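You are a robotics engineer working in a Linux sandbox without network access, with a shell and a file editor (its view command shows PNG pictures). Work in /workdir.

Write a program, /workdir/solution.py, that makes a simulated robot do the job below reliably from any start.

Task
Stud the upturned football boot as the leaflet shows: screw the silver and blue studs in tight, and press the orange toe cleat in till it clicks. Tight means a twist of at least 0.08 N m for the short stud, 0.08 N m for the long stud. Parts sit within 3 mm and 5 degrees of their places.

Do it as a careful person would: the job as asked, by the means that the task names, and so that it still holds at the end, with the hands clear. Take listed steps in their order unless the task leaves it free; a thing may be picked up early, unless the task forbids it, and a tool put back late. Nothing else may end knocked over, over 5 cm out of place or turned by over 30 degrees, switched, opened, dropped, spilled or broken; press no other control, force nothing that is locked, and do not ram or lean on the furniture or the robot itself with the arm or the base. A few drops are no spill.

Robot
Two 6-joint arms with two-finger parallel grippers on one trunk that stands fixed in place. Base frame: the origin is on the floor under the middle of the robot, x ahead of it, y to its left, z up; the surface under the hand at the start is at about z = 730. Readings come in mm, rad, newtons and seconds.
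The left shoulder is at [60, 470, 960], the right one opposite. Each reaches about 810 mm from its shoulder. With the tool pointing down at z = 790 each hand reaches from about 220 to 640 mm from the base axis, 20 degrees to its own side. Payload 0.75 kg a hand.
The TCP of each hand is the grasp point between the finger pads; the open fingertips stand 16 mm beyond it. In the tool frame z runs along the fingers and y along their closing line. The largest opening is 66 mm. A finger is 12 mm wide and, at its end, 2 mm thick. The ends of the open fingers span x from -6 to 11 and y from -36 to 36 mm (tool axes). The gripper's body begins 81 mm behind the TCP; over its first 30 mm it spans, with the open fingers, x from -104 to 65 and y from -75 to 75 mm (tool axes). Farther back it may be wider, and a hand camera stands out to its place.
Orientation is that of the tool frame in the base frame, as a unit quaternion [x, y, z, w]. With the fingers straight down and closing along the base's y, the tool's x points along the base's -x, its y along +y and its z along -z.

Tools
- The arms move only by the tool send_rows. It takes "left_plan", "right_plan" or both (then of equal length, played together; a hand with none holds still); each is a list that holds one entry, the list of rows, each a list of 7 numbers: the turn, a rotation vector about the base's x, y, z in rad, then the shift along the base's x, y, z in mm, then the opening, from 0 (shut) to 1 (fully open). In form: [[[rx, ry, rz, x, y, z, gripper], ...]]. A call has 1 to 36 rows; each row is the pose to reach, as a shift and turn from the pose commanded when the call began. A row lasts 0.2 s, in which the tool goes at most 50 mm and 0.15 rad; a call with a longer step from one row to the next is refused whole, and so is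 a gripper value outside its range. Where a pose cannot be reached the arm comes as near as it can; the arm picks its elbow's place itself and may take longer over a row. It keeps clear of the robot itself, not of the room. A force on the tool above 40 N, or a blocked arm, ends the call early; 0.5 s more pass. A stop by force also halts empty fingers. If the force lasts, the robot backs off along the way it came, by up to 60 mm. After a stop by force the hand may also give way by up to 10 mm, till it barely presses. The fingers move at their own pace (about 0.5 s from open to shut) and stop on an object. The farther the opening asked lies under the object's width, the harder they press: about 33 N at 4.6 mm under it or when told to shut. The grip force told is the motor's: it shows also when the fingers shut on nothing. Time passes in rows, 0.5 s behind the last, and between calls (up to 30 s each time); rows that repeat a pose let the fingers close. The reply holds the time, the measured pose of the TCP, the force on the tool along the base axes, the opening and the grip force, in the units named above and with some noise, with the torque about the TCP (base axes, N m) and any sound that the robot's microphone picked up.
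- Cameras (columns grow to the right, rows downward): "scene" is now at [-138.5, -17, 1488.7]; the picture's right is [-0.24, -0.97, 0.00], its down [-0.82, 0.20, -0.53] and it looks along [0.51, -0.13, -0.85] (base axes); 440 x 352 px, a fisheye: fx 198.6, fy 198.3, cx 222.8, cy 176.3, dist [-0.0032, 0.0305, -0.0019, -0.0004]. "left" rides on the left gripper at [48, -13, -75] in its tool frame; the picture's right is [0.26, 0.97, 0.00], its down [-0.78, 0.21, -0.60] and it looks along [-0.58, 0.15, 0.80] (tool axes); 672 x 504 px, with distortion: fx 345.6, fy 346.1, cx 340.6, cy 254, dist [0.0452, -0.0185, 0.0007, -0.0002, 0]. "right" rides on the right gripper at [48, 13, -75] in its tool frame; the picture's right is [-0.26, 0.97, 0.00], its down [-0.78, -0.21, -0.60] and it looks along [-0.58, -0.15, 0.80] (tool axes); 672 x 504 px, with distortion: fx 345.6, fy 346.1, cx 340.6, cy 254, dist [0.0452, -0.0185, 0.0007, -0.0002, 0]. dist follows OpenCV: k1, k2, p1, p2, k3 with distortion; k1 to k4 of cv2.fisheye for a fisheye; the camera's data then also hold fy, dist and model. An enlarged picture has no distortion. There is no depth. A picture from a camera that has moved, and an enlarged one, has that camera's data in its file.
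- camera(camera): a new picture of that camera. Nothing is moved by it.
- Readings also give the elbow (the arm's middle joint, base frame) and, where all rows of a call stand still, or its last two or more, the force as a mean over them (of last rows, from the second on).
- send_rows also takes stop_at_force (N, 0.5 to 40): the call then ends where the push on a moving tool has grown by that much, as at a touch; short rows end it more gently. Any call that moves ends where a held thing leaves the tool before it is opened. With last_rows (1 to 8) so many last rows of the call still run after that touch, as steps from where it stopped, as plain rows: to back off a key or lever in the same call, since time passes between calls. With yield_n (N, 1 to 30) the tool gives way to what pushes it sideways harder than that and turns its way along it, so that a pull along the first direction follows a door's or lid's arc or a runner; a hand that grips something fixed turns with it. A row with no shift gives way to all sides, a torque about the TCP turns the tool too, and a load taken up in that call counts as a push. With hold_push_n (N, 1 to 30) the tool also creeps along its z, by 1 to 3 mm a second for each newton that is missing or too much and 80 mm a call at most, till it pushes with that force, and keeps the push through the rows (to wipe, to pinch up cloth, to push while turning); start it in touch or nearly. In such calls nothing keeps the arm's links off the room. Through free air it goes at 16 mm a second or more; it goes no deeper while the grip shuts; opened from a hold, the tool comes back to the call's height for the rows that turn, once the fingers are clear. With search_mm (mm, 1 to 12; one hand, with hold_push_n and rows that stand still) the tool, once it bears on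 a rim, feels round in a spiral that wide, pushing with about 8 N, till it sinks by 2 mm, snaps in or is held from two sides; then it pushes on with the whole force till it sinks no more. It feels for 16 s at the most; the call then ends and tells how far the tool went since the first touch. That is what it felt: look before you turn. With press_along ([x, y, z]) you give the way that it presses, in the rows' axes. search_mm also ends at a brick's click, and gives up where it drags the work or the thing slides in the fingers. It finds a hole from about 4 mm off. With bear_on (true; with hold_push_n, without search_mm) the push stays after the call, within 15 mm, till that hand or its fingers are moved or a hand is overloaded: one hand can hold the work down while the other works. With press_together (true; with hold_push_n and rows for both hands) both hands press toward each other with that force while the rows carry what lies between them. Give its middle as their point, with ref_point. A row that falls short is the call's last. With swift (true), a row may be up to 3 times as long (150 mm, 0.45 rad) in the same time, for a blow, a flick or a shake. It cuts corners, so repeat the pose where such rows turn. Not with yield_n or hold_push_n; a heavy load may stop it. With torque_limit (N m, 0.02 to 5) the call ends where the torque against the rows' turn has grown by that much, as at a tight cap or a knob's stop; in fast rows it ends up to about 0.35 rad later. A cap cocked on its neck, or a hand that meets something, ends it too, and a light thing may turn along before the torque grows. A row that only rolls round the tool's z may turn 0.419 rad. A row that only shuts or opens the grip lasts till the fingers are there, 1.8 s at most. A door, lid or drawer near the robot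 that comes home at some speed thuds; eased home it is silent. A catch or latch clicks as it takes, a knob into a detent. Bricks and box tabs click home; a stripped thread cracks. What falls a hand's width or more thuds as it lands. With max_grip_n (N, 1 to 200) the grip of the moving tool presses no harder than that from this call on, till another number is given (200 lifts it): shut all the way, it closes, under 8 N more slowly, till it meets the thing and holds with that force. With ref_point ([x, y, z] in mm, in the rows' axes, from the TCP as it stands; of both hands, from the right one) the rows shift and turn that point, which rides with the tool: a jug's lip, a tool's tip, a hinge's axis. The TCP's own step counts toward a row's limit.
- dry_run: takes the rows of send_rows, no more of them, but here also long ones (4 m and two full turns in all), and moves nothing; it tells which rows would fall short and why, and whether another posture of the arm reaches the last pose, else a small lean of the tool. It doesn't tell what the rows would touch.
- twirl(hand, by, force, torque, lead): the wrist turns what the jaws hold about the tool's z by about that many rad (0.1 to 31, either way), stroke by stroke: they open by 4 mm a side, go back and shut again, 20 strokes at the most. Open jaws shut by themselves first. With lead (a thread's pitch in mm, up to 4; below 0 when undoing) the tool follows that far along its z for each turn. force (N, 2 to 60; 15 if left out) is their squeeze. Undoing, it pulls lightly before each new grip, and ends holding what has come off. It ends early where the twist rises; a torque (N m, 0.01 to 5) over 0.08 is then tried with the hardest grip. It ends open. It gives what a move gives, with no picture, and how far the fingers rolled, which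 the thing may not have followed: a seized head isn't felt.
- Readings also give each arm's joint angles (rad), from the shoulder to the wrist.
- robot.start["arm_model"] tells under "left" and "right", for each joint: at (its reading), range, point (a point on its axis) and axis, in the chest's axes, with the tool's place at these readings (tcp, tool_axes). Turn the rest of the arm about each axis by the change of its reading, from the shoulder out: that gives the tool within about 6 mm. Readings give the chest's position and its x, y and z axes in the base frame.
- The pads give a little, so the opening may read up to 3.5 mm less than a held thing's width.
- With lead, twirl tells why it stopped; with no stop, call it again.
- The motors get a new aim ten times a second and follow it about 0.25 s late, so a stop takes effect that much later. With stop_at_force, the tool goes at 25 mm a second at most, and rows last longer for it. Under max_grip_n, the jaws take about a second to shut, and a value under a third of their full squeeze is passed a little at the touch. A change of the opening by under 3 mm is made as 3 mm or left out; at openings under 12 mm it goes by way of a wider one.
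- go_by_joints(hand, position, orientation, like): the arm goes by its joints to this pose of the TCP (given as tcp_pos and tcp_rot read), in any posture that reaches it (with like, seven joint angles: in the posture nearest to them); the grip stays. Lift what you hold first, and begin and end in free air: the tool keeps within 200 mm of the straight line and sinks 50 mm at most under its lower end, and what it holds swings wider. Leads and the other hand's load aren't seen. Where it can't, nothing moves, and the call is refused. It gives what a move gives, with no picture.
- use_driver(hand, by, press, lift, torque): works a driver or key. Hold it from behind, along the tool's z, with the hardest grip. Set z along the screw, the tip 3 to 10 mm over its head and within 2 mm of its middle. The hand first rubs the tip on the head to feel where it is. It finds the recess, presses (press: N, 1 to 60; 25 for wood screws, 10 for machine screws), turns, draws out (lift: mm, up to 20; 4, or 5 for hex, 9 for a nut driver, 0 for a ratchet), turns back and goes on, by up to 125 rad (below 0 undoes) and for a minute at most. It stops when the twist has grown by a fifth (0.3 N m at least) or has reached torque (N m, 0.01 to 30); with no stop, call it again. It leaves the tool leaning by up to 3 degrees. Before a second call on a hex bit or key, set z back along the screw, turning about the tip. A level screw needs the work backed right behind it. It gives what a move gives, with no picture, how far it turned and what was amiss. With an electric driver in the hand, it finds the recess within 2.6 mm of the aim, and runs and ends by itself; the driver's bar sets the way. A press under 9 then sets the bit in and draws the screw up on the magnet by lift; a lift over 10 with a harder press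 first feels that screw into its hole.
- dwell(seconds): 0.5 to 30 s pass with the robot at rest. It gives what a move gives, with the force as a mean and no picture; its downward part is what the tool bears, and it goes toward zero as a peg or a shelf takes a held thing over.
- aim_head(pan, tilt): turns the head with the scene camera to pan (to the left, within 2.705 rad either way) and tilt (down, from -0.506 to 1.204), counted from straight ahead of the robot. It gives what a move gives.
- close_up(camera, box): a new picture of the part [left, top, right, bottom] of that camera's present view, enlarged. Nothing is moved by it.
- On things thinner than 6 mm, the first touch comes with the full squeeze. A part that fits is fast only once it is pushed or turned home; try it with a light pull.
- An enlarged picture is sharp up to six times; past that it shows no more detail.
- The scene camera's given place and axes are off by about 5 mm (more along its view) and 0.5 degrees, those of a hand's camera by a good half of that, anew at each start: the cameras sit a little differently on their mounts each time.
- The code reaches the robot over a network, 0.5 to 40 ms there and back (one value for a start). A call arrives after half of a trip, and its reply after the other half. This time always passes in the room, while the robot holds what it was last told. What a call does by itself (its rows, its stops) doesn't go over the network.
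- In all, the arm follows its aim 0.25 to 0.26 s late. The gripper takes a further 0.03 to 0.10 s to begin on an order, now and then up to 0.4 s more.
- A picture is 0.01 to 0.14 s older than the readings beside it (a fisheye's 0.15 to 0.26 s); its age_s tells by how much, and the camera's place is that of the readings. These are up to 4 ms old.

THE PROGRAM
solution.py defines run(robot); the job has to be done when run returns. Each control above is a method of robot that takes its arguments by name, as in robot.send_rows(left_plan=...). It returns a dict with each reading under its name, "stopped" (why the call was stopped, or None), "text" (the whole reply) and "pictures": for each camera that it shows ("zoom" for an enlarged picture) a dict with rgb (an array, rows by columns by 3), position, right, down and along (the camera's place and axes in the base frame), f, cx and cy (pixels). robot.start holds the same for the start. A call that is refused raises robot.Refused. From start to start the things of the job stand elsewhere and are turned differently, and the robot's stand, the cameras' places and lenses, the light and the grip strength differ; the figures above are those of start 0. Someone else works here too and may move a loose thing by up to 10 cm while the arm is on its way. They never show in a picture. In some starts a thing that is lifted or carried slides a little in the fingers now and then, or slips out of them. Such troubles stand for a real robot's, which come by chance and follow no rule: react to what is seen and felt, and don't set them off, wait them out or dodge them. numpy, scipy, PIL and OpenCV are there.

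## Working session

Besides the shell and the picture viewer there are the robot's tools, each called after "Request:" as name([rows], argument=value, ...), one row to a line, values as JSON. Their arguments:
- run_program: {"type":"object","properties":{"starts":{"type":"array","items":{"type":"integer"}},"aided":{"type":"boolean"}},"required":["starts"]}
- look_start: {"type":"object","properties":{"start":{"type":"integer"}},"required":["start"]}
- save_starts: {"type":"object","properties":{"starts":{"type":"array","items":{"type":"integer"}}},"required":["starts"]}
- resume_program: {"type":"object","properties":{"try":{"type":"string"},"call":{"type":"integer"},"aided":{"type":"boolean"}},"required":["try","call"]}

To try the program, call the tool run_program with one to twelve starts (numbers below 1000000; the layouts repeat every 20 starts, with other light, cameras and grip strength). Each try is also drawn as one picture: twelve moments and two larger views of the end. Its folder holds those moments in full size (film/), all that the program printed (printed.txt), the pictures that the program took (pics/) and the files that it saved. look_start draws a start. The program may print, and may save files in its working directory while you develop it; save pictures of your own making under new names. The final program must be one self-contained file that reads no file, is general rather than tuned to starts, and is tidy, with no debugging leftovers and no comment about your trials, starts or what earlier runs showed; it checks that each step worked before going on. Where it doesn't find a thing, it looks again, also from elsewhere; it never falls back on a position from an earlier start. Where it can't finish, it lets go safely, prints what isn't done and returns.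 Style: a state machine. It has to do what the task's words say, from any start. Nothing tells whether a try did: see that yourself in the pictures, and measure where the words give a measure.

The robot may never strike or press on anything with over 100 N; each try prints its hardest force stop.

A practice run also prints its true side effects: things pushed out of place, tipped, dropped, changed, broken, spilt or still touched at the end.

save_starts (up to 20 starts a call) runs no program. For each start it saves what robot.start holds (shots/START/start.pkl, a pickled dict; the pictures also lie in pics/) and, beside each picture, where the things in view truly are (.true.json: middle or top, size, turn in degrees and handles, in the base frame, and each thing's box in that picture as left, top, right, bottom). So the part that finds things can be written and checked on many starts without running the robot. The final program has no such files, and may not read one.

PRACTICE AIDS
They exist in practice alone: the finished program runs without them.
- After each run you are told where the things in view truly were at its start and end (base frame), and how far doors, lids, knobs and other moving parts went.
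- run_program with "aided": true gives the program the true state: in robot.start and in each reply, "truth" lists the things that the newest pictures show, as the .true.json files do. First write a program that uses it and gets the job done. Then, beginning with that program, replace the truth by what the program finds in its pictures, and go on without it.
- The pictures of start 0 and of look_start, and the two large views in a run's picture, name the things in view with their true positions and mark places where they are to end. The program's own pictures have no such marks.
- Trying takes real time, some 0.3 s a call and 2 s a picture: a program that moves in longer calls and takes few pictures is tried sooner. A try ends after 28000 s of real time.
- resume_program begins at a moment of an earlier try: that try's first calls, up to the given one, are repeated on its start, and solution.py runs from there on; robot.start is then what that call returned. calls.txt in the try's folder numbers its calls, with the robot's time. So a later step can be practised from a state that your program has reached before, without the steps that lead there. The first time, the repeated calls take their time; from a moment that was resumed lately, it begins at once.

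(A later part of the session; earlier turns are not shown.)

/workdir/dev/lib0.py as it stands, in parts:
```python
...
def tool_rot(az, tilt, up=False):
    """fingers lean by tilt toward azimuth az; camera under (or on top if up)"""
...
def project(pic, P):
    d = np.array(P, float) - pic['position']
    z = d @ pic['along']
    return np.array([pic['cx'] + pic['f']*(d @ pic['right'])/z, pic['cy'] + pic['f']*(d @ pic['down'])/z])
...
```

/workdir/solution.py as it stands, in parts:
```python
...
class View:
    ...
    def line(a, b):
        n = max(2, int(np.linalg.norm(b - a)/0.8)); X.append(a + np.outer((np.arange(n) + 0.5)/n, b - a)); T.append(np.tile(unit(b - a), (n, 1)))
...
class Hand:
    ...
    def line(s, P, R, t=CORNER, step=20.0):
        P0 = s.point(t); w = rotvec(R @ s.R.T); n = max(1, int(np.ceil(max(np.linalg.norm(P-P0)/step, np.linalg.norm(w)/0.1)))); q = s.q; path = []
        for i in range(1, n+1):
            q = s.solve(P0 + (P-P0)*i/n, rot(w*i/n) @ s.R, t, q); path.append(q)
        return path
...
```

```bash
mkdir -p /workdir/src; cd /workdir/src; cat > a_head.py <<'EOF'
"""Stud the upturned football boot: silver studs, blue studs, then the orange toe cleat.

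The sockets lie beyond the reach of a hand that points straight down, so every part is gripped
with a leaning hand, and a stud is screwed in by swinging that hand round the stud's axis, one
flat of the hexagon at a time. Each arm first calibrates its joints and its camera on the boot's
sockets. Lengths are in mm; azimuths, tilts and yaws are in degrees.
"""
import math

import cv2
import numpy as np
from scipy.ndimage import map_coordinates
from scipy.spatial.transform import Rotation

UP = np.array([0.0, 0.0, 1.0])

# The sole's sockets (along it from heel to toe, across it) and the part that each one takes.
SOLE = np.array([[171, 29], [171, -31], [119, 29], [119, -27], [0, 21], [0, -21], [212, -4]], float)
TAKES = ["short"] * 4 + ["long"] * 2 + ["cleat"]
NAMES = {"short": "silver stud", "long": "blue stud", "cleat": "toe cleat"}

# Round shapes as (radius, height) from the part's shoulder, or from the top of a socket's boss.
PROFILE = {
    "short": [(7.7, 8.0), (6.6, 10.6), (4.0, 13.0)],
    "long": [(7.7, 8.0), (6.3, 14.0), (4.0, 19.0)],
    "cleat": [(8.0, 0.0), (8.0, 9.0), (6.0, 12.0)],
    "boss": [(11.1, -6.0), (9.5, 0.0)],
}
STUDS = ("short", "long")
FLATS, HEX_RADIUS, HEX_HEIGHT, MOUTH_RADIUS = 16.0, 9.238, 8.0, 4.5

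TIP = np.array([8.5, 0.0, 15.8])  # the fingertips' lower corner in the tool frame
JOINTS = [0, 1, 3, 4, 5, 6]  # the readings that belong to real joints
FULL_OPENING = 66.0


class Trouble(Exception):
    """A step did not work."""


# ---------------------------------------------------------------- geometry

def rot(vector):
    return cv2.Rodrigues(np.array(vector, float))[0]


def rotvec(R):
    return Rotation.from_matrix(R).as_rotvec()


def spin(degrees):
    return rot(UP * math.radians(degrees))


def unit(v):
    return v / np.maximum(np.linalg.norm(v, axis=-1, keepdims=True), 1e-9)


def ring(n):
    a = np.arange(n) * 2 * np.pi / n
    return np.c_[np.cos(a), np.sin(a), np.zeros(n)]


def bearing(v):
    return math.degrees(math.atan2(v[1], v[0]))


def wrap(angle, period):
    return (angle + period / 2) % period - period / 2


def leaning(azimuth, tilt):
    """Tool orientation with the fingers leaning toward the azimuth and the camera beneath them."""
    return spin(azimuth) @ rot([0, math.pi - math.radians(tilt), 0])


def slant(R):
    """Angle between a frame's z and the vertical."""
    return math.degrees(math.acos(min(1.0, R[2, 2])))


EOF
cat > b_vision.py <<'EOF'
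# ---------------------------------------------------------------- vision

class View:
    """A picture and the camera that took it."""

    def __init__(self, picture, place=None):
        self.rgb = picture["rgb"]
        self.size = np.array(self.rgb.shape[1::-1])
        axes = np.column_stack([picture["right"], picture["down"], picture["along"]])
        self.eye, self.R = place or (np.array(picture["position"], float), Rotation.from_matrix(axes).as_matrix())
        self.f = np.array([picture["f"], picture.get("fy", picture["f"])])
        self.centre = np.array([picture["cx"], picture["cy"]])
        self.dist = picture["dist"] if picture.get("model") == "radial" else None
        self.smooth = cv2.GaussianBlur(self.rgb.astype(np.float32), (0, 0), 0.8)

    def distort(self, x):
        if self.dist is None:
            return x
        k1, k2, p1, p2, k3 = self.dist
        a, b, r2 = x[..., 0], x[..., 1], np.minimum((x * x).sum(-1), 2.5)
        k = 1 + r2 * (k1 + r2 * (k2 + r2 * k3))
        return np.stack([a * k + 2 * p1 * a * b + p2 * (r2 + 2 * a * a),
                         b * k + p1 * (r2 + 2 * b * b) + 2 * p2 * a * b], -1)

    def project(self, points):
        local = (points - self.eye) @ self.R
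        return self.distort(local[..., :2] / np.maximum(local[..., 2:], 1e-3)) * self.f + self.centre

    def ray(self, pixels):
        """Directions through the pixels, scaled to a depth of one."""
        x = seen = (np.asarray(pixels, float) - self.centre) / self.f
        for _ in range(4):
            x = x + seen - self.distort(x)
        return np.concatenate([x, np.ones_like(x[..., :1])], -1) @ self.R.T

    def on_level(self, pixels, z):
        rays = self.ray(pixels)
        return self.eye + rays * (z - self.eye[2]) / np.minimum(rays[..., 2:], -1e-3)

    def depth(self, points):
        return (points - self.eye) @ self.R[:, 2]

    def scale(self, point):
        """Pixels per mm at the point."""
        return self.f[0] / max(self.depth(point), 1.0)

    def inside(self, pixels, margin=2):
        return ((pixels > margin) & (pixels < self.size - 1 - margin)).all(-1)

    def normals(self, points, tangents):
        pixels = self.project(points)
        t = unit(self.project(points + 0.05 * tangents) - pixels)
        return pixels, np.c_[-t[:, 1], t[:, 0]]

    def find_edges(self, pixels, normals, reach, polarity=None):
        """The strongest edge along each normal: its pixel, its contrast and whether there is one."""
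        steps = np.arange(-reach - 1, reach + 1.01, 0.5)
        at = pixels[:, None] + steps[:, None] * normals[:, None]
        colours = np.stack([map_coordinates(self.smooth[..., k], [at[..., 1], at[..., 0]], order=1, mode="nearest")
                            for k in range(3)], -1)
        change, steps = colours[:, 2:] - colours[:, :-2], steps[1:-1]
        contrast = np.linalg.norm(change, axis=2)
        if polarity is not None:
            contrast *= np.where(polarity[:, None] * change.sum(2) < 0, 0.15, 1)
        j = np.clip((contrast * (1 - 0.4 * (steps / (reach + 1)) ** 2)).argmax(1), 1, len(steps) - 2)
        a, b, c = (contrast[np.arange(len(j)), j + k] for k in (-1, 0, 1))
        offset = steps[j] + 0.25 * (a - c) / np.minimum(a - 2 * b + c, -1e-6)
        found = (b >= a) & (b >= c) & (b > 4) & self.inside(pixels, reach + 2)
        return pixels + offset[:, None] * normals, b, found


def boss_edges(top, eye):
    """Points and tangents of a boss's rims, and where they must run from dark to light."""
    (base_radius, base_z), (top_radius, _) = PROFILE["boss"]
    out = ring(40)
    along = np.cross(UP, out)
    upper, lower = top + top_radius * out, top + base_radius * out + base_z * UP
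    facing = ((out + UP * (top_radius - base_radius) / base_z) * unit(eye - upper)).sum(1)
    near = facing > 0.12
    polarity = np.r_[facing <= -0.05, np.ones(near.sum())]
    return np.vstack([upper, lower[near]]), np.vstack([along, along[near]]), polarity


def boss_peaks(view, top, radius):
    """Pixels within the radius of the expected one that look like a boss, with score and size."""
    points, tangents, polarity = boss_edges(top, view.eye)
    pixels, normals = view.normals(points, tangents)
    expected, size = view.project(top), np.ptp(pixels[:, 0])
    k = min(1.0, 22 / size)
    grey = cv2.resize(view.smooth[..., 2], None, fx=k, fy=k, interpolation=cv2.INTER_AREA)
    grey = cv2.GaussianBlur(np.log(grey + 25), (0, 0), 0.8)
    slope = np.array([cv2.Sobel(grey, cv2.CV_32F, 1, 0), cv2.Sobel(grey, cv2.CV_32F, 0, 1)])
    slope /= np.hypot(*slope) + 0.25
    weight = np.where(polarity > 0, 1, 0.3)
    x, y = np.clip(np.round((pixels - expected) * k).astype(int) + 20, 0, 40).T
    score = 0
    for image, normal in zip(slope, normals.T):
        kernel = np.zeros((41, 41), np.float32)
        np.add.at(kernel, (y, x), normal * weight / weight.sum())
        score = score + cv2.filter2D(image, -1, kernel, borderType=cv2.BORDER_CONSTANT)
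    y, x = np.nonzero((score == cv2.dilate(score, np.ones((7, 7)))) & (score > 0.3))
    peaks = [(p, s, size) for p, s in zip((np.c_[x, y] + 0.5) / k - 0.5, score[y, x])
             if np.linalg.norm(p - expected) < radius]
    return sorted(peaks, key=lambda peak: -peak[1])[:10]


def match_sockets(view, sockets, spread):
    """The pixel of each socket that can be told, found as one pattern."""
    expected = view.project(sockets)
    peaks = []
    for k, top in enumerate(sockets):
        if view.depth(top) > 40 and view.inside(expected[k], -40):
            radius = 2.6 * view.f[0] * math.hypot(spread[1], spread[0] / view.depth(top))
            peaks += [(k, complex(*p), score, size) for p, score, size in boss_peaks(view, top, radius)]
    z = expected @ [1, 1j]
    best, best_score = {}, 0
    for i, (k1, p1, _, _) in enumerate(peaks):
        for k2, p2, _, _ in peaks[i + 1:]:
            stretch = (p2 - p1) / (z[k2] - z[k1]) if k1 != k2 else 0
            if abs(stretch - 1) > 0.25:
                continue
            match = {}
            for k, p, score, size in peaks:
                room = 0.3 * size + 0.05 * min(abs(z[k] - z[k1]), abs(z[k] - z[k2]))
                miss = abs(p - p1 - stretch * (z[k] - z[k1])) / room
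                value = (score - 0.2) * (1 - 0.5 * miss * miss)
                if miss < 1 and value > match.get(k, (0,))[0]:
                    match[k] = (value, p)
            total = sum(value for value, _ in match.values()) - abs(stretch - 1)
            if total > best_score:
                best, best_score = match, total
    return {k: (p.real, p.imag) for k, (_, p) in best.items()}


def align(view, pose, prior, spread, points, pixels, normals, sigma, rounds=3):
    """Robust steps that lay a body's points on the lines through the pixels; also the misses."""
    (p, R), weight = pose, 1 / np.array(spread, float) ** 2
    for _ in range(rounds):
        arms = points @ R.T
        seen = view.project(p + arms)
        miss = ((seen - pixels) * normals).sum(1) / sigma
        nudges = [*np.eye(3), *(np.cross(axis, arms) / 100 for axis in np.eye(3))]
        J = np.column_stack([((view.project(p + arms + 0.01 * d) - seen) * normals).sum(1) / sigma for d in nudges])
        J *= np.repeat([100, 10000], 3)
        trust = 0.3 / (1 + miss * miss) ** 2
        step = -np.linalg.solve((J.T * trust) @ J + np.diag(weight),
                                J.T @ (trust * miss) + weight * np.r_[p - prior[0], rotvec(R @ prior[1].T)])
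        p, R = p + step[:3], rot(step[3:]) @ R
    return (p, R), miss


def fit_boot(view, sockets, spread):
    """Where the sockets' middle lies in this view and how the sole is turned from the expected."""
    match = match_sockets(view, sockets, spread)
    if len(match) < 4:
        return None
    middle = sockets.mean(0)
    pose = prior = (middle, np.eye(3))
    spread = [spread[0] + spread[1] * view.depth(middle)] * 3 + [spread[1]] * 3
    points, pixels = np.repeat(sockets[list(match)] - middle, 2, 0), np.repeat(list(match.values()), 2, 0)
    for sigma in (60, 20, 6):
        pose, _ = align(view, pose, prior, np.multiply(spread, 10), points, pixels, np.tile(np.eye(2), (len(match), 1)), sigma)
    for reach in (4, 3, 2, 1.5, 1.5):
        p, R = pose
        edges = [boss_edges(top - middle, (view.eye - p) @ R) for top in sockets]
        owner = np.concatenate([[k] * len(e[0]) for k, e in enumerate(edges)])
        points, tangents, polarity = (np.concatenate(e) for e in zip(*edges))
        pixels, normals = view.normals(p + points @ R.T, tangents @ R.T)
        pixels, _, found = view.find_edges(pixels, normals, reach, polarity)
        sigma = np.where(polarity[found] > 0, 0.4, 0.6) * reach
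        pose, miss = align(view, pose, prior, spread, points[found], pixels[found], normals[found], sigma)
    share = np.bincount(owner[found][np.abs(miss) < 0.75], minlength=len(sockets)) / np.bincount(owner)
    return pose if (share > 0.6).sum() >= 5 else None


def part_edges(kind, eye):
    """Points and tangents of the edges of a part that the eye sees, all in the part's frame."""
    profile = np.array(PROFILE[kind])
    circles = [profile[0], profile[-1]] + [(MOUTH_RADIUS, 0.0)] * (kind == "boss")
    lines = []
    for (r0, z0), (r1, z1) in zip(profile, profile[1:]):
        cosine = (r0 + (r1 - r0) / (z1 - z0) * (eye[2] - z0)) / math.hypot(*eye[:2])
        for side in (-1, 1) if abs(cosine) < 1 else ():
            out = spin(bearing(eye) + side * math.degrees(math.acos(cosine)))[:, 0]
            lines.append((r0 * out + z0 * UP, r1 * out + z1 * UP))
    if kind in STUDS:
        corners, rise = HEX_RADIUS * ring(6), HEX_HEIGHT * UP
        for a, b in zip(corners, np.roll(corners, 1, 0)):
            lines += [(a, b), (a + rise, b + rise), (a, a + rise)]
    points = [r * ring(int(6 * r)) + z * UP for r, z in circles]
    tangents = [np.cross(UP, ring(int(6 * r))) for r, _ in circles]
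    for a, b in lines:
        n = max(2, int(np.linalg.norm(b - a) / 0.8))
        points.append(a + np.outer((np.arange(n) + 0.5) / n, b - a))
        tangents.append(np.tile(unit(b - a), (n, 1)))
    points, tangents = np.vstack(points), np.vstack(tangents)
    sight = points[:, None] + unit(eye - points)[:, None] * np.arange(0.5, 22, 0.75)[:, None]
    z, radius = sight[..., 2], np.hypot(sight[..., 0], sight[..., 1])
    solid = radius < np.interp(z, profile[:, 1], profile[:, 0], left=0, right=0) - 0.08
    if kind in STUDS:
        solid |= (z > 0) & (z < HEX_HEIGHT) & ((sight @ ring(12)[1::2].T).max(-1) < FLATS / 2 - 0.05)
    seen = ~solid.any(1)
    return points[seen], tangents[seen]


def seen_edges(view, kind, pose, cover):
    """The part's edges that the picture can show, outside the covering polygon if there is one."""
    p, R = pose
    points, tangents = part_edges(kind, (view.eye - p) @ R)
    pixels, normals = view.normals(p + points @ R.T, tangents @ R.T)
    free = [cover is None or cv2.pointPolygonTest(cover, tuple(pixel), True) < -3 for pixel in pixels]
    return points[free], pixels[free], normals[free]


def outline(view, kind, pose):
    """The polygon that a part covers in the picture."""
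    shape = [(3.2, -6.0), (HEX_RADIUS, 0.0), (HEX_RADIUS, HEX_HEIGHT), PROFILE[kind][-1]]
    points = np.vstack([r * ring(12) + z * UP for r, z in shape])
    return cv2.convexHull(view.project(pose[0] + points @ pose[1].T).astype(np.float32))


def seek_part(view, kind, p, turns, radius, cover=None):
    """Score and pose of the best match of the part's edges within the radius of p, at p's depth."""
    scale = view.scale(p)
    k = min(1.0, 2.2 / scale)
    small = cv2.resize(view.smooth, None, fx=k, fy=k, interpolation=cv2.INTER_AREA)
    small = cv2.GaussianBlur(np.log(small + 25), (0, 0), 0.7)
    gx, gy = cv2.Sobel(small, cv2.CV_32F, 1, 0), cv2.Sobel(small, cv2.CV_32F, 0, 1)
    field = np.array([(gx * gx - gy * gy).sum(2), (2 * gx * gy).sum(2)]) / ((gx * gx + gy * gy).sum(2) + 0.08)
    grid = (np.dstack(np.indices(small.shape[:2])[::-1]) + 0.5) / k - 0.5
    expected = view.project(p)
    near = np.linalg.norm(grid - expected, axis=2) < radius * scale
    best = (0.0, (p, turns[0]))
    for R in turns:
        _, pixels, normals = seen_edges(view, kind, (p, R), cover)
        x, y = np.clip(np.round((pixels - expected) * k).astype(int) + 50, 0, 100).T
        score = 0
        for image, value in zip(field, (normals[:, 0] ** 2 - normals[:, 1] ** 2, 2 * normals.prod(1))):
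            kernel = np.zeros((101, 101), np.float32)
            np.add.at(kernel, (y, x), value / max(len(x), 1))
            score = score + cv2.filter2D(image.astype(np.float32), -1, kernel, borderType=cv2.BORDER_CONSTANT) * near
        at = np.unravel_index(score.argmax(), score.shape)
        if score[at] > best[0]:
            best = (score[at], (view.eye + view.ray(grid[at]) * view.depth(p), R))
    return best


def fit_part(view, kind, pose, spread, cover=None):
    """The share of the part's edges that fit, and its pose refined on them."""
    prior = pose
    for mm in (1.2, 0.8, 0.5, 0.3, 0.3):
        reach = max(1.5, mm * view.scale(pose[0]))
        points, expected, normals = seen_edges(view, kind, pose, cover)
        if len(points) < 30:
            return 0.0, prior
        pixels, contrast, found = view.find_edges(expected, normals, reach)
        if found.sum() < 20:
            return 0.0, prior
        sigma = 0.25 * reach * np.sqrt(1 + 10 / contrast[found])
        pose, miss = align(view, pose, prior, spread, points[found], pixels[found], normals[found], sigma)
    return (np.abs(miss) < 1.2).sum() / len(points), pose


EOF
cat > c_arm.py <<'EOF'
# ---------------------------------------------------------------- arms

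class Chain:
    """The kinematics of one arm as its motors know them."""

    def __init__(self, start, name):
        model = start["arm_model"][name]
        origin, axes = np.array(start["chest position"]), np.array(start["chest axes"])
        self.at = np.array(model["at"])[JOINTS]
        self.points = np.array(model["point"])[JOINTS] @ axes + origin
        self.axes = unit(np.array(model["axis"])[JOINTS] @ axes)
        self.tcp = np.array(model["tcp"]) @ axes + origin
        self.tool = Rotation.from_matrix((np.array(model["tool_axes"]) @ axes).T).as_matrix()
        self.wrist = (self.points[4] - self.tcp) @ self.tool

    def forward(self, q):
        """The TCP, the tool's axes, and each joint's point and axis."""
        R, t, points, axes = np.eye(3), np.zeros(3), [], []
        for point, axis, angle in zip(self.points, self.axes, q - self.at):
            points.append(R @ point + t)
            axes.append(R @ axis)
            R = R @ rot(axis * angle)
            t = points[-1] - R @ point
        return R @ self.tcp + t, R @ self.tool, np.array(points), np.array(axes)

    def jacobian(self, q, point=np.zeros(3)):
        p, R, points, axes = self.forward(q)
        return np.vstack([np.cross(axes, p + R @ point - points).T, axes.T])

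    def inverse(self, p, R):
        """Joint angles for the pose with the elbow up and the wrist unflipped, or None."""
        shoulder, elbow, wrist = self.points[[1, 2, 4]]
        a, b = np.linalg.norm(elbow - shoulder), np.linalg.norm(wrist - elbow)
        reach = p + R @ self.wrist - shoulder
        if not 100 < np.linalg.norm(reach) < a + b - 0.5:
            return None

        def first_three(d):
            c = np.linalg.norm(d)
            lift = math.asin(d[2] / c) + math.acos((a * a + c * c - b * b) / (2 * a * c))
            return np.array([math.atan2(d[1], d[0]), -lift, -math.acos((a * a + b * b - c * c) / (2 * a * b))])

        q = np.r_[self.at[:3] + first_three(reach) - first_three(wrist - shoulder), 0, 0, 0]
        _, straight, _, axes = self.forward(q)
        basis = np.column_stack([axes[3], axes[4], np.cross(axes[3], axes[4])])
        q[3:] = Rotation.from_matrix(basis.T @ R @ straight.T @ basis).as_euler("XYX")
        q[5] *= np.sign(axes[3] @ axes[5])
        weight = np.repeat([1, 200], 3)
        for _ in range(3):
            p1, R1, _, _ = self.forward(q)
            J = self.jacobian(q) * weight[:, None]
            q = q + np.linalg.solve(J.T @ J + 4 * np.eye(6), J.T @ (np.r_[p - p1, rotvec(R @ R1.T)] * weight))
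        return q

    def fuse(self, reply, name):
        """Joint angles from the readings of the joints, the TCP and the elbow together."""
        q = np.array(reply[name + "_joint angles"])[JOINTS]
        p, R, points, axes = self.forward(q)
        turn = rotvec(Rotation.from_quat(reply[name + "_tcp_rot"]).as_matrix() @ R.T)
        elbow = np.cross(axes, points[2] - points).T * [1, 1, 0, 0, 0, 0]
        noise = np.repeat([0.12, 0.0012, 0.1, 0.001, 0.001], 3)
        A = np.vstack([self.jacobian(q), elbow, np.eye(6)]) / noise[:, None]
        b = np.r_[reply[name + "_tcp_pos"] - p, turn, reply[name + "_elbow"] - points[2], np.zeros(6)] / noise
        return q + np.linalg.lstsq(A, b, rcond=None)[0]


class Hand:
    """One arm, steered by its joints so that their sag and friction can be made up for."""

    LOWEST = np.array([-2.5, -1.0, 0.4, -2.8, 0.15, -2.9])
    HIGHEST = np.array([2.5, 1.19, 2.5, 2.8, 2.0, 2.9])
    # How far joint zeros, camera place, camera turn and the arm's base may be off.
    UNKNOWN = np.repeat([0.05, 0.05, 3.0, 0.006, 15.0], 3)
    # A joint's lag behind its aim when it last turned backward, and when it last turned forward.
    LAG = np.array([[2, 50, 15, 3, 4, 3], [-2, 6, 1, -3, -3, -3]]) / 1000

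    def __init__(self, robot, name):
        self.robot, self.name, self.side = robot, name, 1 if name == "left" else -1
        self.chain = Chain(robot.start, name)
        self.errors, self.sightings, self.lag = np.zeros(15), [], self.LAG.copy()
        self.read(robot.start)
        self.aim, self.opening = self.q, min(self.width, FULL_OPENING)
        self.lens = View(robot.start["pictures"][name])
        self.mount = (self.lens.eye - self.p) @ self.R, self.R.T @ self.lens.R

    # ---- where things are

    def read(self, reply):
        self.reply, self.q = reply, self.chain.fuse(reply, self.name)
        self.p, self.R = self.pose(self.q, self.errors)
        self.width = reply[self.name + "_width"]

    def pose(self, q, errors):
        p, R, _, _ = self.chain.forward(q + errors[:6])
        return p + errors[12:], R

    def camera(self, q, errors):
        p, R = self.pose(q, errors)
        return p + R @ (self.mount[0] + errors[6:9]), R @ rot(errors[9:12]) @ self.mount[1]

    def point(self, local=TIP):
        return self.p + self.R @ local

    def toward(self, point):
        return bearing(point - self.chain.points[1])

    def solve(self, point, R, local=TIP):
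        """Joint readings that put the tool's local point on the point, or None."""
        q = self.chain.inverse(point - R @ local - self.errors[12:], R)
        if q is None:
            return None
        q = q - self.errors[:6]
        return q if (q > self.LOWEST).all() and (q < self.HIGHEST).all() else None

    def joints(self, point, R, local=TIP):
        q = self.solve(point, R, local)
        if q is None:
            raise Trouble(f"the {self.name} hand cannot reach {point.round()}")
        return q

    # ---- seeing

    def look(self, point=None, zoom=3):
        """A picture from the calibrated camera, enlarged round the point if one is given."""
        place = self.camera(self.q, self.errors)
        if point is None:
            return View(self.robot.camera(camera=self.name)["pictures"][self.name], place)
        self.lens.eye, self.lens.R = place
        half = self.lens.size / (2 * zoom)
        middle = np.clip(self.lens.project(point), half, self.lens.size - half)
        box = [int(x) for x in (*(middle - half), *(middle + half))]
        return View(self.robot.close_up(camera=self.name, box=box)["pictures"]["zoom"], place)

    def sight_boot(self, sockets):
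        """Adds a picture of the boot to the calibration, if the boot is found in it."""
        view = self.look()
        pose = fit_boot(view, sockets, (20, 0.07) if len(self.sightings) < 3 else (6, 0.03))
        if pose is None:
            return
        self.sightings.append((self.q, (pose[0] - view.eye) @ view.R, view.R.T @ pose[1]))

        def misses(errors):
            out = []
            for q, p, R in self.sightings:
                eye, axes = self.camera(q, errors)
                out += [(eye + axes @ p - sockets.mean(0)) / 0.3, rotvec(axes @ R) / 0.0015]
            return np.concatenate(out)

        for softness in (1e4, 1e4, 30, 9, 9):
            miss = misses(self.errors)
            J = np.column_stack([(misses(self.errors + 1e-3 * d) - miss) / 1e-3 for d in np.diag(self.UNKNOWN)])
            trust = 1 / (1 + miss * miss / softness)
            step = np.linalg.solve((J.T * trust) @ J + np.eye(15), J.T @ (trust * miss) + self.errors / self.UNKNOWN)
            self.errors = self.errors - step * self.UNKNOWN
        self.misfit = np.abs(misses(self.errors)).reshape(-1, 6).max(1)
        self.read(self.reply)

    # ---- moving

    def drag(self, q):
        """The middle and the half width of each joint's lag; the shoulder's grows with the reach."""
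        _, _, points, _ = self.chain.forward(q)
        load = np.ones(6)
        load[1] = math.hypot(*(points[4] - points[1])[:2]) / 520
        return load * self.lag.mean(0), load * (self.lag[0] - self.lag[1]) / 2

    def neutral(self, q):
        """The aim at which the arm neither rises nor sinks from q."""
        return q - self.drag(q)[0]

    def plan(self, path, q, aim):
        """Aims that take the joints along the path, from q where they rest under the given aim."""
        middle, band = self.drag(q)
        self.push, aims = np.clip((aim - q + middle) / band, -1, 1), []
        for goal in path:
            self.push = np.clip(self.push + (goal - q) / [0.0004, 0.0006, 0.003, 0.002, 0.0015, 0.004], -1, 1)
            q = goal
            middle, band = self.drag(q)
            aims.append(q - middle + band * self.push)
        return aims

    def learn(self, goal, rate=1.0):
        """Corrects the lags by where the last planned move ended."""
        miss = np.clip(self.q - goal, -0.012, 0.012) * [0.3, 0.7, 0.2, 0.1, 0.15, 0.1] * rate
        self.lag += np.array([self.push == -1, self.push == 1]) * miss
        room = np.array([[1.5, 18, 6, 2, 2, 2], [1.5, 12, 6, 2, 2, 2]]) / 1000
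        self.lag = np.clip(self.lag, self.LAG - room, self.LAG + room)

    def send(self, steps, **options):
        """Runs (aim, opening) steps as rows."""
        rows, last = [], self.aim
        for aim, opening in steps:
            (p0, R0), (p1, R1) = self.chain.forward(last)[:2], self.chain.forward(aim)[:2]
            n = max(1, math.ceil(max(np.linalg.norm(p1 - p0) / 46, np.linalg.norm(rotvec(R1 @ R0.T)) / 0.145)))
            rows += [(last + (aim - last) * i / n, opening) for i in range(1, n + 1)]
            last = aim
        for first in range(0, len(rows), 36):
            p0, R0 = self.chain.forward(self.aim)[:2]
            plan = []
            for aim, opening in rows[first:first + 36]:
                p, R = self.chain.forward(aim)[:2]
                plan.append([*rotvec(R @ R0.T).tolist(), *(p - p0).tolist(), opening / FULL_OPENING])
            self.read(self.robot.send_rows(**{self.name + "_plan": [plan]}, **options))
            self.aim, self.opening = aim, opening
            if self.reply["stopped"]:
                self.aim = self.q
                raise Trouble(self.reply["stopped"])

    def follow(self, path, opening=None, rate=1.0):
        opening = self.opening if opening is None else opening
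        self.send([(aim, opening) for aim in self.plan(path, self.q, self.aim)])
        self.learn(path[-1], rate)

    def jump(self, point, R):
        """Goes by the robot's own joint move, which also makes its commanded pose known."""
        aim = self.neutral(self.joints(point, R))
        p, R = self.chain.forward(aim)[:2]
        turn = Rotation.from_matrix(R).as_quat().tolist()
        like = np.insert(aim, 2, 0).tolist()
        self.read(self.robot.go_by_joints(hand=self.name, position=p.tolist(), orientation=turn, like=like))
        self.aim = aim

    def travel(self, point, R, local=TIP, opening=None):
        """Goes straight in joint space, which keeps the wrist from flipping."""
        goal = self.joints(point, R, local)
        n = max(1, math.ceil(max(np.abs(goal - self.q) / [0.06, 0.06, 0.09, 0.2, 0.12, 0.2])))
        self.follow([self.q + (goal - self.q) * i / n for i in range(1, n + 1)], opening, 0.3)

    def move(self, point, R, local=TIP, opening=None, step=25.0):
        """Takes the tool's local point along a straight line."""
        start, turn = self.point(local), rotvec(R @ self.R.T)
        n = max(1, math.ceil(max(np.linalg.norm(point - start) / step, np.linalg.norm(turn) / 0.12)))
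        shares = np.arange(1, n + 1) / n
        self.follow([self.joints(start + (point - start) * s, rot(turn * s) @ self.R, local) for s in shares], opening, 0.5)

    def settle(self, point, R, local=TIP, across=1.2, height=1.2):
        """Trims the pose, mainly with the joints that move most surely, till it is near enough."""
        for _ in range(12):
            miss, turn = point - self.point(local), rotvec(R @ self.R.T)
            if math.hypot(*miss[:2]) < across and abs(miss[2]) < height and np.linalg.norm(turn) < 0.03:
                return
            if np.linalg.norm(turn) > 0.025 or np.linalg.norm(miss) > 10:
                self.follow([self.joints(point, R, local)])
                continue
            weight = 1 / np.repeat([0.3, 0.012], 3)
            A = self.chain.jacobian(self.q + self.errors[:6], local) * weight[:, None]
            stiffness = np.diag(1 / np.array([0.05, 0.02, 0.004, 0.01, 0.02, 0.05]) ** 2)
            self.follow([self.q + np.linalg.solve(A.T @ A + stiffness, A.T @ (np.r_[miss, turn] * weight))])
        miss = point - self.point(local)
        if math.hypot(*miss[:2]) > 2 * across or abs(miss[2]) > 2 * height:
            raise Trouble(f"the {self.name} hand does not get to {point.round()}")

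    def fingers(self, opening, **options):
        self.send([(self.aim, opening)], **options)

    def park(self):
        self.jump(np.array([330.0, 340.0 * self.side, 985.0]), leaning(0, 0))


EOF
cat > ../dev/hooks.py <<'EOF'

# ================= dev hooks
import pickle
np.set_printoptions(precision=2, suppress=True, linewidth=200)
LOG = []
_look = Hand.look
def look(self, point=None, zoom=3):
    v = _look(self, point, zoom); keep(v, self.name, self); return v
def keep(v, name, hand=None):
    v.tag = 'v%03d' % len(LOG); cv2.imwrite(v.tag + '.jpg', v.rgb[:, :, ::-1], [cv2.IMWRITE_JPEG_QUALITY, 97])
    LOG.append(dict(tag=v.tag, hand=name, eye=v.eye, R=v.R, f=v.f, centre=v.centre, dist=v.dist, p=hand and hand.p, Rt=hand and hand.R, t=hand and hand.reply['t'], w=hand and hand.width))
    pickle.dump(LOG, open('log.pkl', 'wb'))
Hand.look = look
def truth(r, *names):
    return [(t['name'], t['centre'], t['yaw'], t['tilt']) for t in r.get('truth', []) if any(n in t['name'] for n in names or ('stud', 'cleat'))]
EOF
cat > ../dev/f1.py <<'EOF'
POSES = [(0,25,0,220), (0,35,-20,250), (-30,35,-40,250), (-45,35,-40,190), (-45,35,40,250), (0,15,0,190), (30,35,40,250), (45,25,40,250), (45,35,0,190)]
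def run(robot):
    hands = [Hand(robot, n) for n in ('left', 'right')]
    for h in hands: h.park()
    robot.aim_head(pan=0, tilt=0.75)
    for box in ([150,120,290,232], [180,144,260,208]):
        keep(View(robot.close_up(camera='scene', box=box)['pictures']['zoom']), 'scene')
    S = np.c_[557+SOLE[:,1], 119-SOLE[:,0], 858+0*SOLE[:,0]]; mid = S.mean(0)
    for h in hands:
        for rel, tilt, roll, d in POSES:
            R = leaning(h.toward(mid) + h.side*rel, tilt) @ spin(h.side*roll)
            eye = mid - d*R @ h.mount[1] @ unit(np.array([0, -0.25, 1]))
            if h.solve(eye, R, h.mount[0]) is None: print('skip', rel, tilt); continue
            h.travel(eye, R, h.mount[0]); n = len(h.sightings); h.sight_boot(S)
            if len(h.sightings) == n: print('   not seen', rel, tilt, roll, d)
        print(h.name, h.reply['t'], np.degrees(h.errors[:6]).round(1), h.errors[6:9].round(1), np.degrees(h.errors[9:12]).round(1), h.errors[12:].round(1), h.misfit.round(1), (h.lag*1e3).round(0).ravel())
        for P, az, tilt in (((470, 240*h.side, 930), 0, 0), ((480, 235*h.side, 850), 0, 10)):
            h.travel(np.array(P, float), leaning(az, tilt)); h.look()
        for x in (509, 557, 605) if h.side < 0 else (485,):
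            P = np.array([x, 255 if h.side > 0 else -215, 755.]); h.move(P + [0, 0, 45], leaning(0, 25)); h.look(P, 5)
        if h.side < 0:
            for x in (605, 509):
                P = np.array([x, -215, 755.]); h.move(P + [0, 0, 55], leaning(0, 25)); h.travel(P + [0, 0, 45], leaning(0, 50)); h.look(P, 5)
        h.move(h.point() + 150*UP, h.R); h.park()
EOF
cat > ../dev/mk <<'EOF'
#!/bin/bash
cd /workdir; cat src/*.py > solution.py; if [ -n "$1" ]; then cat dev/hooks.py dev/$1.py >> solution.py; fi; python -m py_compile solution.py
EOF
cd ..; dev/mk f1; python - <<'EOF'
exec(open('/workdir/solution.py').read()); exec(open('/workdir/dev/lib0.py').read().split('class Arm')[0])
print(np.abs(leaning(30,40)-tool_rot(30,40)).max())
class Rb: start=pickle.load(open('/workdir/shots/0/start.pkl','rb'))
for n in ('left','right'):
    h=Hand(Rb,n); print(h.q,h.p,h.mount[0],h.solve(h.point(),h.R)); print(h.chain.axes)
print(Rb.start['pictures']['left'].keys(), Rb.start['pictures']['left']['model'], Rb.start['arm_model']['left']['range'])
EOF
```

```text
2.220446049250313e-16
[0.88 0.15 1.4  0.   1.61 0.88] [ 315.73  160.58 1055.07] [ 48.71 -12.72 -75.42] [0.88 0.15 1.4  0.   1.61 0.88]
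[[ 0.    0.   -1.  ]
 [ 0.77  0.64  0.  ]
 [ 0.77  0.64  0.  ]
 [-0.64  0.77 -0.02]
 [ 0.77  0.64 -0.  ]
 [ 0.01 -0.01  1.  ]]
[-0.71  0.04  1.51  0.    1.63 -0.71] [ 336.52 -707.91 1064.87] [ 48.85  12.17 -74.56] [-0.71  0.04  1.51  0.    1.63 -0.71]
[[ 0.    0.    1.  ]
 [ 0.65  0.76  0.  ]
 [ 0.65  0.76  0.  ]
 [ 0.76 -0.65  0.02]
 [ 0.65  0.76 -0.  ]
 [-0.03  0.02 -1.  ]]
dict_keys(['position', 'right', 'down', 'along', 'f', 'cx', 'cy', 'fy', 'dist', 'model', 'age_s', 'rgb']) radial [[-3.05433, 3.05433], [-1.81514, 1.22173], [0.0, 0.0], [0.03491, 3.10669], [-3.05433, 3.05433], [-1.8326, 2.19911], [-3.05433, 3.05433]]
```

```bash
cd /workdir; python - <<'EOF'
s=open('src/c_arm.py').read()
s=s.replace("""            return np.array([math.atan2(d[1], d[0]), -lift, -math.acos((a * a + b * b - c * c) / (2 * a * b))])""","""            bend = math.acos((a * a + b * b - c * c) / (2 * a * b))
            return np.array([math.atan2(d[1], d[0]) * self.axes[0, 2], -lift, -bend])""")
open('src/c_arm.py','w').write(s)
EOF
dev/mk f1; python - <<'EOF'
exec(open('/workdir/solution.py').read())
class Rb: start=pickle.load(open('/workdir/shots/0/start.pkl','rb'))
for n in ('left','right'):
    h=Hand(Rb,n); P=np.array([530,0,860.]); R=leaning(-30*h.side,40); q=h.solve(P,R); p,R1=h.pose(q,h.errors); print(q,p+R1@TIP,np.abs(R-R1).max())
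EOF
```

```text
[ 0.85  0.79  1.12 -0.37  0.6   0.57] [530.  -0. 860.] 8.781864124784988e-14
[ 0.85  0.79  1.12 -0.37  0.6   0.57] [530.   0. 860.] 1.0957901253050295e-13
```

Request:
run_program(starts=[0,1,2,3,4,5], aided=true)

```text
start 0: the program ran to its end; ended at 71 s after 63 calls; force stops 0; side effects: none; picture: runs/013_start0/film.png
truly, at the start (base frame, mm): short stud middle [485.0, 255.0, 754.0], turned -90.0 degrees; short stud middle [533.0, 255.0, 754.0], turned -90.0 degrees; short stud middle [581.0, 255.0, 754.0], turned -90.0 degrees; short stud middle [629.0, 255.0, 754.0], turned -90.0 degrees; new footbed middle [572.0, -760.0, 748.0], turned 0.0 degrees
truly, at the end (base frame, mm): short stud middle [485.0, 255.0, 754.0], turned -90.0 degrees; short stud middle [533.0, 255.0, 754.0], turned -90.0 degrees; short stud middle [581.0, 255.0, 754.0], turned -90.0 degrees; short stud middle [629.0, 255.0, 754.0], turned -90.0 degrees; long stud middle [509.0, -215.0, 757.0], turned -90.0 degrees; long stud middle [557.0, -215.0, 757.0], turned -90.0 degrees; toe cleat middle [605.0, -215.0, 753.0], turned -90.0 degrees; flaking footbed middle [597.0, -530.0, 732.0], turned 0.0 degrees; laces middle [382.0, 675.0, 739.0], turned -2.0 degrees; brush middle [257.0, 675.0, 741.0], turned 2.0 degrees
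skip 0 15
left 24.9 [-1.   0.3 -0.6  3.  -0.3  1.5] [-1.3 -0.1  3.6] [ 0.   0.2 -0. ] [-3.5  2.5  1.7] [2.2 0.7 2.  0.4 1.6 0.4 0.7 1.9] [ 2. 52. 16.  4.  5.  3. -2.  7. -0. -3. -4. -4.]
skip 0 15
right 54.0 [ 0.9  0.5 -0.8 -3.6 -1.1  0.7] [ 1.9  2.  -2.1] [ 0.1 -0.2 -0. ] [-8.1  3.9 -0.7] [1.  1.1 0.8 0.7 1.  1.1 1.7 1.6] [ 3. 50. 15.  3.  4.  4. -2.  7.  1. -3. -3. -4.]

start 1: the program ran to its end; ended at 71 s after 63 calls; force stops 0; side effects: none; picture: runs/013_start1/film.png
truly, at the start (base frame, mm): long stud middle [509.0, -215.0, 757.0], turned -90.0 degrees; long stud middle [557.0, -215.0, 757.0], turned -90.0 degrees; toe cleat middle [605.0, -215.0, 753.0], turned -90.0 degrees; brown tin middle [322.0, 770.0, 740.0], turned -105.0 degrees; brush middle [257.0, 675.0, 741.0], turned 2.0 degrees; laces middle [382.0, 675.0, 739.0], turned -2.0 degrees; black tin middle [232.0, 770.0, 740.0], turned -87.0 degrees; wipes middle [422.0, 770.0, 740.0], turned 3.0 degrees; eraser middle [492.0, 685.0, 739.0], turned -86.0 degrees
truly, at the end (base frame, mm): short stud middle [485.0, 255.0, 754.0], turned -90.0 degrees; short stud middle [533.0, 255.0, 754.0], turned -90.0 degrees; short stud middle [581.0, 255.0, 754.0], turned -90.0 degrees; short stud middle [629.0, 255.0, 754.0], turned -90.0 degrees; long stud middle [509.0, -215.0, 757.0], turned -90.0 degrees; long stud middle [557.0, -215.0, 757.0], turned -90.0 degrees; toe cleat middle [605.0, -215.0, 753.0], turned -90.0 degrees; flaking footbed middle [597.0, -530.0, 732.0], turned 0.0 degrees; laces middle [382.0, 675.0, 739.0], turned -2.0 degrees; brush middle [257.0, 675.0, 741.0], turned 2.0 degrees
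   not seen -45 35 40 250
skip 0 15
   not seen 30 35 40 250
left 24.6 [-0.7 -0.1 -0.2  2.3 -1.2  2.1] [-0.1  1.9  3.2] [ 0.2 -0.3 -0.1] [-5.7  1.8 -0.4] [1.4 1.6 1.  1.  1.6 2.1] [ 2. 51. 16.  3.  4.  3. -2.  3.  1. -4. -3. -3.]
skip 0 15
right 54.0 [ 0.7  0.   0.1 -2.6 -0.9  0.8] [-5.8  0.1 -0.5] [-0.4 -0.2 -0. ] [-4.   3.3  0.8] [2.1 1.4 1.3 1.3 1.7 2.1 1.6 1. ] [ 2. 52. 14.  3.  4.  3. -2.  6.  1. -3. -2. -3.]

start 2: the program ran to its end; ended at 73 s after 65 calls; force stops 0; side effects: none; picture: runs/013_start2/film.png
truly, at the start (base frame, mm): short stud middle [485.0, 255.0, 754.0], turned -90.0 degrees; short stud middle [533.0, 255.0, 754.0], turned -90.0 degrees; short stud middle [581.0, 255.0, 754.0], turned -90.0 degrees; short stud middle [629.0, 255.0, 754.0], turned -90.0 degrees; long stud middle [509.0, -215.0, 757.0], turned -90.0 degrees; long stud middle [557.0, -215.0, 757.0], turned -90.0 degrees; toe cleat middle [605.0, -215.0, 753.0], turned -90.0 degrees
truly, at the end (base frame, mm): short stud middle [485.0, 255.0, 754.0], turned -90.0 degrees; short stud middle [533.0, 255.0, 754.0], turned -90.0 degrees; short stud middle [581.0, 255.0, 754.0], turned -90.0 degrees; short stud middle [629.0, 255.0, 754.0], turned -90.0 degrees; long stud middle [509.0, -215.0, 757.0], turned -90.0 degrees; long stud middle [557.0, -215.0, 757.0], turned -90.0 degrees; toe cleat middle [605.0, -215.0, 753.0], turned -90.0 degrees; flaking footbed middle [597.0, -530.0, 732.0], turned 0.0 degrees; laces middle [382.0, 675.0, 739.0], turned -2.0 degrees; brush middle [257.0, 675.0, 741.0], turned 2.0 degrees
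left 28.2 [ 0.5  0.4 -0.3 -1.   2.3 -2. ] [ 5.2  2.7 -1. ] [ 0.2 -0.  -0. ] [7.5 2.  2.6] [1.  1.8 1.2 1.9 0.9 4.8 1.7 2.2 4. ] [ 2. 51. 15.  3.  5.  3. -3.  8.  0. -3. -3. -4.]
skip 0 15
right 57.0 [-1.   0.2 -0.   2.3 -0.6 -2.8] [-2.5  3.   5.1] [ 0.1 -0.1 -0.1] [-4.4  0.5  2.2] [1.3 0.8 0.6 1.1 1.8 1.4 2.2 2. ] [ 2. 50. 17.  3.  4.  3. -2.  4.  0. -3. -4. -3.]

start 3: the program ran to its end; ended at 72 s after 63 calls; force stops 0; side effects: none; picture: runs/013_start3/film.png
truly, at the start (base frame, mm): long stud middle [509.0, -215.0, 757.0], turned -90.0 degrees; long stud middle [557.0, -215.0, 757.0], turned -90.0 degrees; toe cleat middle [605.0, -215.0, 753.0], turned -90.0 degrees; brown tin middle [322.0, 770.0, 740.0], turned -105.0 degrees; brush middle [257.0, 675.0, 741.0], turned 2.0 degrees; laces middle [382.0, 675.0, 739.0], turned -2.0 degrees; black tin middle [232.0, 770.0, 740.0], turned -87.0 degrees; wipes middle [422.0, 770.0, 740.0], turned 3.0 degrees; eraser middle [492.0, 685.0, 739.0], turned -86.0 degrees
truly, at the end (base frame, mm): short stud middle [485.0, 255.0, 754.0], turned -90.0 degrees; short stud middle [533.0, 255.0, 754.0], turned -90.0 degrees; short stud middle [581.0, 255.0, 754.0], turned -90.0 degrees; short stud middle [629.0, 255.0, 754.0], turned -90.0 degrees; long stud middle [509.0, -215.0, 757.0], turned -90.0 degrees; long stud middle [557.0, -215.0, 757.0], turned -90.0 degrees; toe cleat middle [605.0, -215.0, 753.0], turned -90.0 degrees; flaking footbed middle [597.0, -530.0, 732.0], turned 0.0 degrees; laces middle [382.0, 675.0, 739.0], turned -2.0 degrees; brush middle [257.0, 675.0, 741.0], turned 2.0 degrees
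skip 0 15
left 25.7 [-1.  -0.1 -0.   2.9 -2.   1.8] [ 0.4 -0.3 -2.9] [-0.1  0.2 -0. ] [-6.9  2.4  1.1] [1.2 1.4 0.7 1.  1.1 1.6 1.2 2.7] [ 2. 48. 15.  3.  5.  3. -2.  8.  1. -3. -4. -3.]
skip 0 15
right 54.6 [ 0.4  0.2  0.2 -1.8  1.6 -1.3] [ 2.2  2.1 -2.3] [-0.2  0.2 -0. ] [4.5 2.7 1.5] [0.7 1.5 1.9 1.3 1.9 1.3 0.7 1.7] [ 2. 52. 14.  3.  5.  4. -2.  7. -0. -3. -3. -3.]

start 4: the program ran to its end; ended at 71 s after 63 calls; force stops 0; side effects: none; picture: runs/013_start4/film.png
truly, at the start (base frame, mm): short stud middle [485.0, 255.0, 754.0], turned -90.0 degrees; short stud middle [533.0, 255.0, 754.0], turned -90.0 degrees; short stud middle [581.0, 255.0, 754.0], turned -90.0 degrees; short stud middle [629.0, 255.0, 754.0], turned -90.0 degrees; long stud middle [509.0, -215.0, 757.0], turned -90.0 degrees; long stud middle [557.0, -215.0, 757.0], turned -90.0 degrees; toe cleat middle [605.0, -215.0, 753.0], turned -90.0 degrees
truly, at the end (base frame, mm): short stud middle [485.0, 255.0, 754.0], turned -90.0 degrees; short stud middle [533.0, 255.0, 754.0], turned -90.0 degrees; short stud middle [581.0, 255.0, 754.0], turned -90.0 degrees; short stud middle [629.0, 255.0, 754.0], turned -90.0 degrees; long stud middle [509.0, -215.0, 757.0], turned -90.0 degrees; long stud middle [557.0, -215.0, 757.0], turned -90.0 degrees; toe cleat middle [605.0, -215.0, 753.0], turned -90.0 degrees; flaking footbed middle [597.0, -530.0, 732.0], turned 0.0 degrees; laces middle [382.0, 675.0, 739.0], turned -2.0 degrees; brush middle [257.0, 675.0, 741.0], turned 2.0 degrees
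skip 0 15
left 25.3 [ 1.5  0.1 -0.4 -4.3 -1.1 -1.9] [ 0.7 -1.7 -0.4] [0.1 0.4 0. ] [-6.1 -2.3 -2.5] [1.3 1.1 2.4 1.4 1.7 2.8 1.  2.1] [ 2. 51. 16.  3.  4.  3. -3.  5. -0. -3. -4. -4.]
skip 0 15
right 54.2 [-0.2 -0.  -0.   0.5  0.7 -0.4] [-2.3 -3.1  7. ] [-0.   0.1  0. ] [ 2.  -0.4  0.1] [1.  1.3 0.6 0.7 0.6 0.6 0.7 0.3] [ 2. 49. 16.  3.  4.  3. -2.  4.  2. -3. -4. -3.]

start 5: the program ran to its end; ended at 72 s after 63 calls; force stops 0; side effects: none; picture: runs/013_start5/film.png
truly, at the start (base frame, mm): short stud middle [485.0, 255.0, 754.0], turned -90.0 degrees; short stud middle [533.0, 255.0, 754.0], turned -90.0 degrees; short stud middle [581.0, 255.0, 754.0], turned -90.0 degrees; short stud middle [629.0, 255.0, 754.0], turned -90.0 degrees; long stud middle [509.0, -215.0, 757.0], turned -90.0 degrees; long stud middle [557.0, -215.0, 757.0], turned -90.0 degrees; toe cleat middle [605.0, -215.0, 753.0], turned -90.0 degrees
truly, at the end (base frame, mm): short stud middle [485.0, 255.0, 754.0], turned -90.0 degrees; short stud middle [533.0, 255.0, 754.0], turned -90.0 degrees; short stud middle [581.0, 255.0, 754.0], turned -90.0 degrees; short stud middle [629.0, 255.0, 754.0], turned -90.0 degrees; long stud middle [509.0, -215.0, 757.0], turned -90.0 degrees; long stud middle [557.0, -215.0, 757.0], turned -90.0 degrees; toe cleat middle [605.0, -215.0, 753.0], turned -90.0 degrees; flaking footbed middle [597.0, -530.0, 732.0], turned 0.0 degrees; laces middle [382.0, 675.0, 739.0], turned -2.0 degrees; brush middle [257.0, 675.0, 741.0], turned 2.0 degrees
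   not seen 0 25 0 220
   not seen 0 35 -20 250
   not seen -30 35 -40 250
   not seen -45 35 40 250
skip 0 15
   not seen 30 35 40 250
   not seen 45 25 40 250
left 24.6 [-0.3  0.8 -0.5  0.1 -1.1 -3.3] [ 5.5 -0.7 -6.6] [0.1 0.  0. ] [-6.6  0.9  4.6] [0.4 0.3] [ 3. 50. 15.  3.  4.  4. -2.  5.  1. -3. -3. -4.]
skip 0 15
right 54.2 [ 0.8  0.2 -0.2 -3.  -0.2 -2.2] [ 0.  -1.   1.8] [-0.1 -0.2 -0. ] [-2.3  3.1  0.2] [0.7 0.7 0.4 0.9 0.7 0.8 0.7 0.5] [ 2. 51. 15.  3.  5.  3. -2.  7.  1. -3. -3. -3.]
```

```bash
cd /workdir; for d in runs/013*; do echo $d; cat $d/printed.txt; done
```

```text
runs/013_start0
skip 0 15
left 24.9 [-1.   0.3 -0.6  3.  -0.3  1.5] [-1.3 -0.1  3.6] [ 0.   0.2 -0. ] [-3.5  2.5  1.7] [2.2 0.7 2.  0.4 1.6 0.4 0.7 1.9] [ 2. 52. 16.  4.  5.  3. -2.  7. -0. -3. -4. -4.]
skip 0 15
right 54.0 [ 0.9  0.5 -0.8 -3.6 -1.1  0.7] [ 1.9  2.  -2.1] [ 0.1 -0.2 -0. ] [-8.1  3.9 -0.7] [1.  1.1 0.8 0.7 1.  1.1 1.7 1.6] [ 3. 50. 15.  3.  4.  4. -2.  7.  1. -3. -3. -4.]
runs/013_start1
   not seen -45 35 40 250
skip 0 15
   not seen 30 35 40 250
left 24.6 [-0.7 -0.1 -0.2  2.3 -1.2  2.1] [-0.1  1.9  3.2] [ 0.2 -0.3 -0.1] [-5.7  1.8 -0.4] [1.4 1.6 1.  1.  1.6 2.1] [ 2. 51. 16.  3.  4.  3. -2.  3.  1. -4. -3. -3.]
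skip 0 15
right 54.0 [ 0.7  0.   0.1 -2.6 -0.9  0.8] [-5.8  0.1 -0.5] [-0.4 -0.2 -0. ] [-4.   3.3  0.8] [2.1 1.4 1.3 1.3 1.7 2.1 1.6 1. ] [ 2. 52. 14.  3.  4.  3. -2.  6.  1. -3. -2. -3.]
runs/013_start2
left 28.2 [ 0.5  0.4 -0.3 -1.   2.3 -2. ] [ 5.2  2.7 -1. ] [ 0.2 -0.  -0. ] [7.5 2.  2.6] [1.  1.8 1.2 1.9 0.9 4.8 1.7 2.2 4. ] [ 2. 51. 15.  3.  5.  3. -3.  8.  0. -3. -3. -4.]
skip 0 15
right 57.0 [-1.   0.2 -0.   2.3 -0.6 -2.8] [-2.5  3.   5.1] [ 0.1 -0.1 -0.1] [-4.4  0.5  2.2] [1.3 0.8 0.6 1.1 1.8 1.4 2.2 2. ] [ 2. 50. 17.  3.  4.  3. -2.  4.  0. -3. -4. -3.]
runs/013_start3
skip 0 15
left 25.7 [-1.  -0.1 -0.   2.9 -2.   1.8] [ 0.4 -0.3 -2.9] [-0.1  0.2 -0. ] [-6.9  2.4  1.1] [1.2 1.4 0.7 1.  1.1 1.6 1.2 2.7] [ 2. 48. 15.  3.  5.  3. -2.  8.  1. -3. -4. -3.]
skip 0 15
right 54.6 [ 0.4  0.2  0.2 -1.8  1.6 -1.3] [ 2.2  2.1 -2.3] [-0.2  0.2 -0. ] [4.5 2.7 1.5] [0.7 1.5 1.9 1.3 1.9 1.3 0.7 1.7] [ 2. 52. 14.  3.  5.  4. -2.  7. -0. -3. -3. -3.]
runs/013_start4
skip 0 15
left 25.3 [ 1.5  0.1 -0.4 -4.3 -1.1 -1.9] [ 0.7 -1.7 -0.4] [0.1 0.4 0. ] [-6.1 -2.3 -2.5] [1.3 1.1 2.4 1.4 1.7 2.8 1.  2.1] [ 2. 51. 16.  3.  4.  3. -3.  5. -0. -3. -4. -4.]
skip 0 15
right 54.2 [-0.2 -0.  -0.   0.5  0.7 -0.4] [-2.3 -3.1  7. ] [-0.   0.1  0. ] [ 2.  -0.4  0.1] [1.  1.3 0.6 0.7 0.6 0.6 0.7 0.3] [ 2. 49. 16.  3.  4.  3. -2.  4.  2. -3. -4. -3.]
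runs/013_start5
   not seen 0 25 0 220
   not seen 0 35 -20 250
   not seen -30 35 -40 250
   not seen -45 35 40 250
skip 0 15
   not seen 30 35 40 250
   not seen 45 25 40 250
left 24.6 [-0.3  0.8 -0.5  0.1 -1.1 -3.3] [ 5.5 -0.7 -6.6] [0.1 0.  0. ] [-6.6  0.9  4.6] [0.4 0.3] [ 3. 50. 15.  3.  4.  4. -2.  5.  1. -3. -3. -4.]
skip 0 15
right 54.2 [ 0.8  0.2 -0.2 -3.  -0.2 -2.2] [ 0.  -1.   1.8] [-0.1 -0.2 -0. ] [-2.3  3.1  0.2] [0.7 0.7 0.4 0.9 0.7 0.8 0.7 0.5] [ 2. 51. 15.  3.  5.  3. -2.  7.  1. -3. -3. -3.]
```

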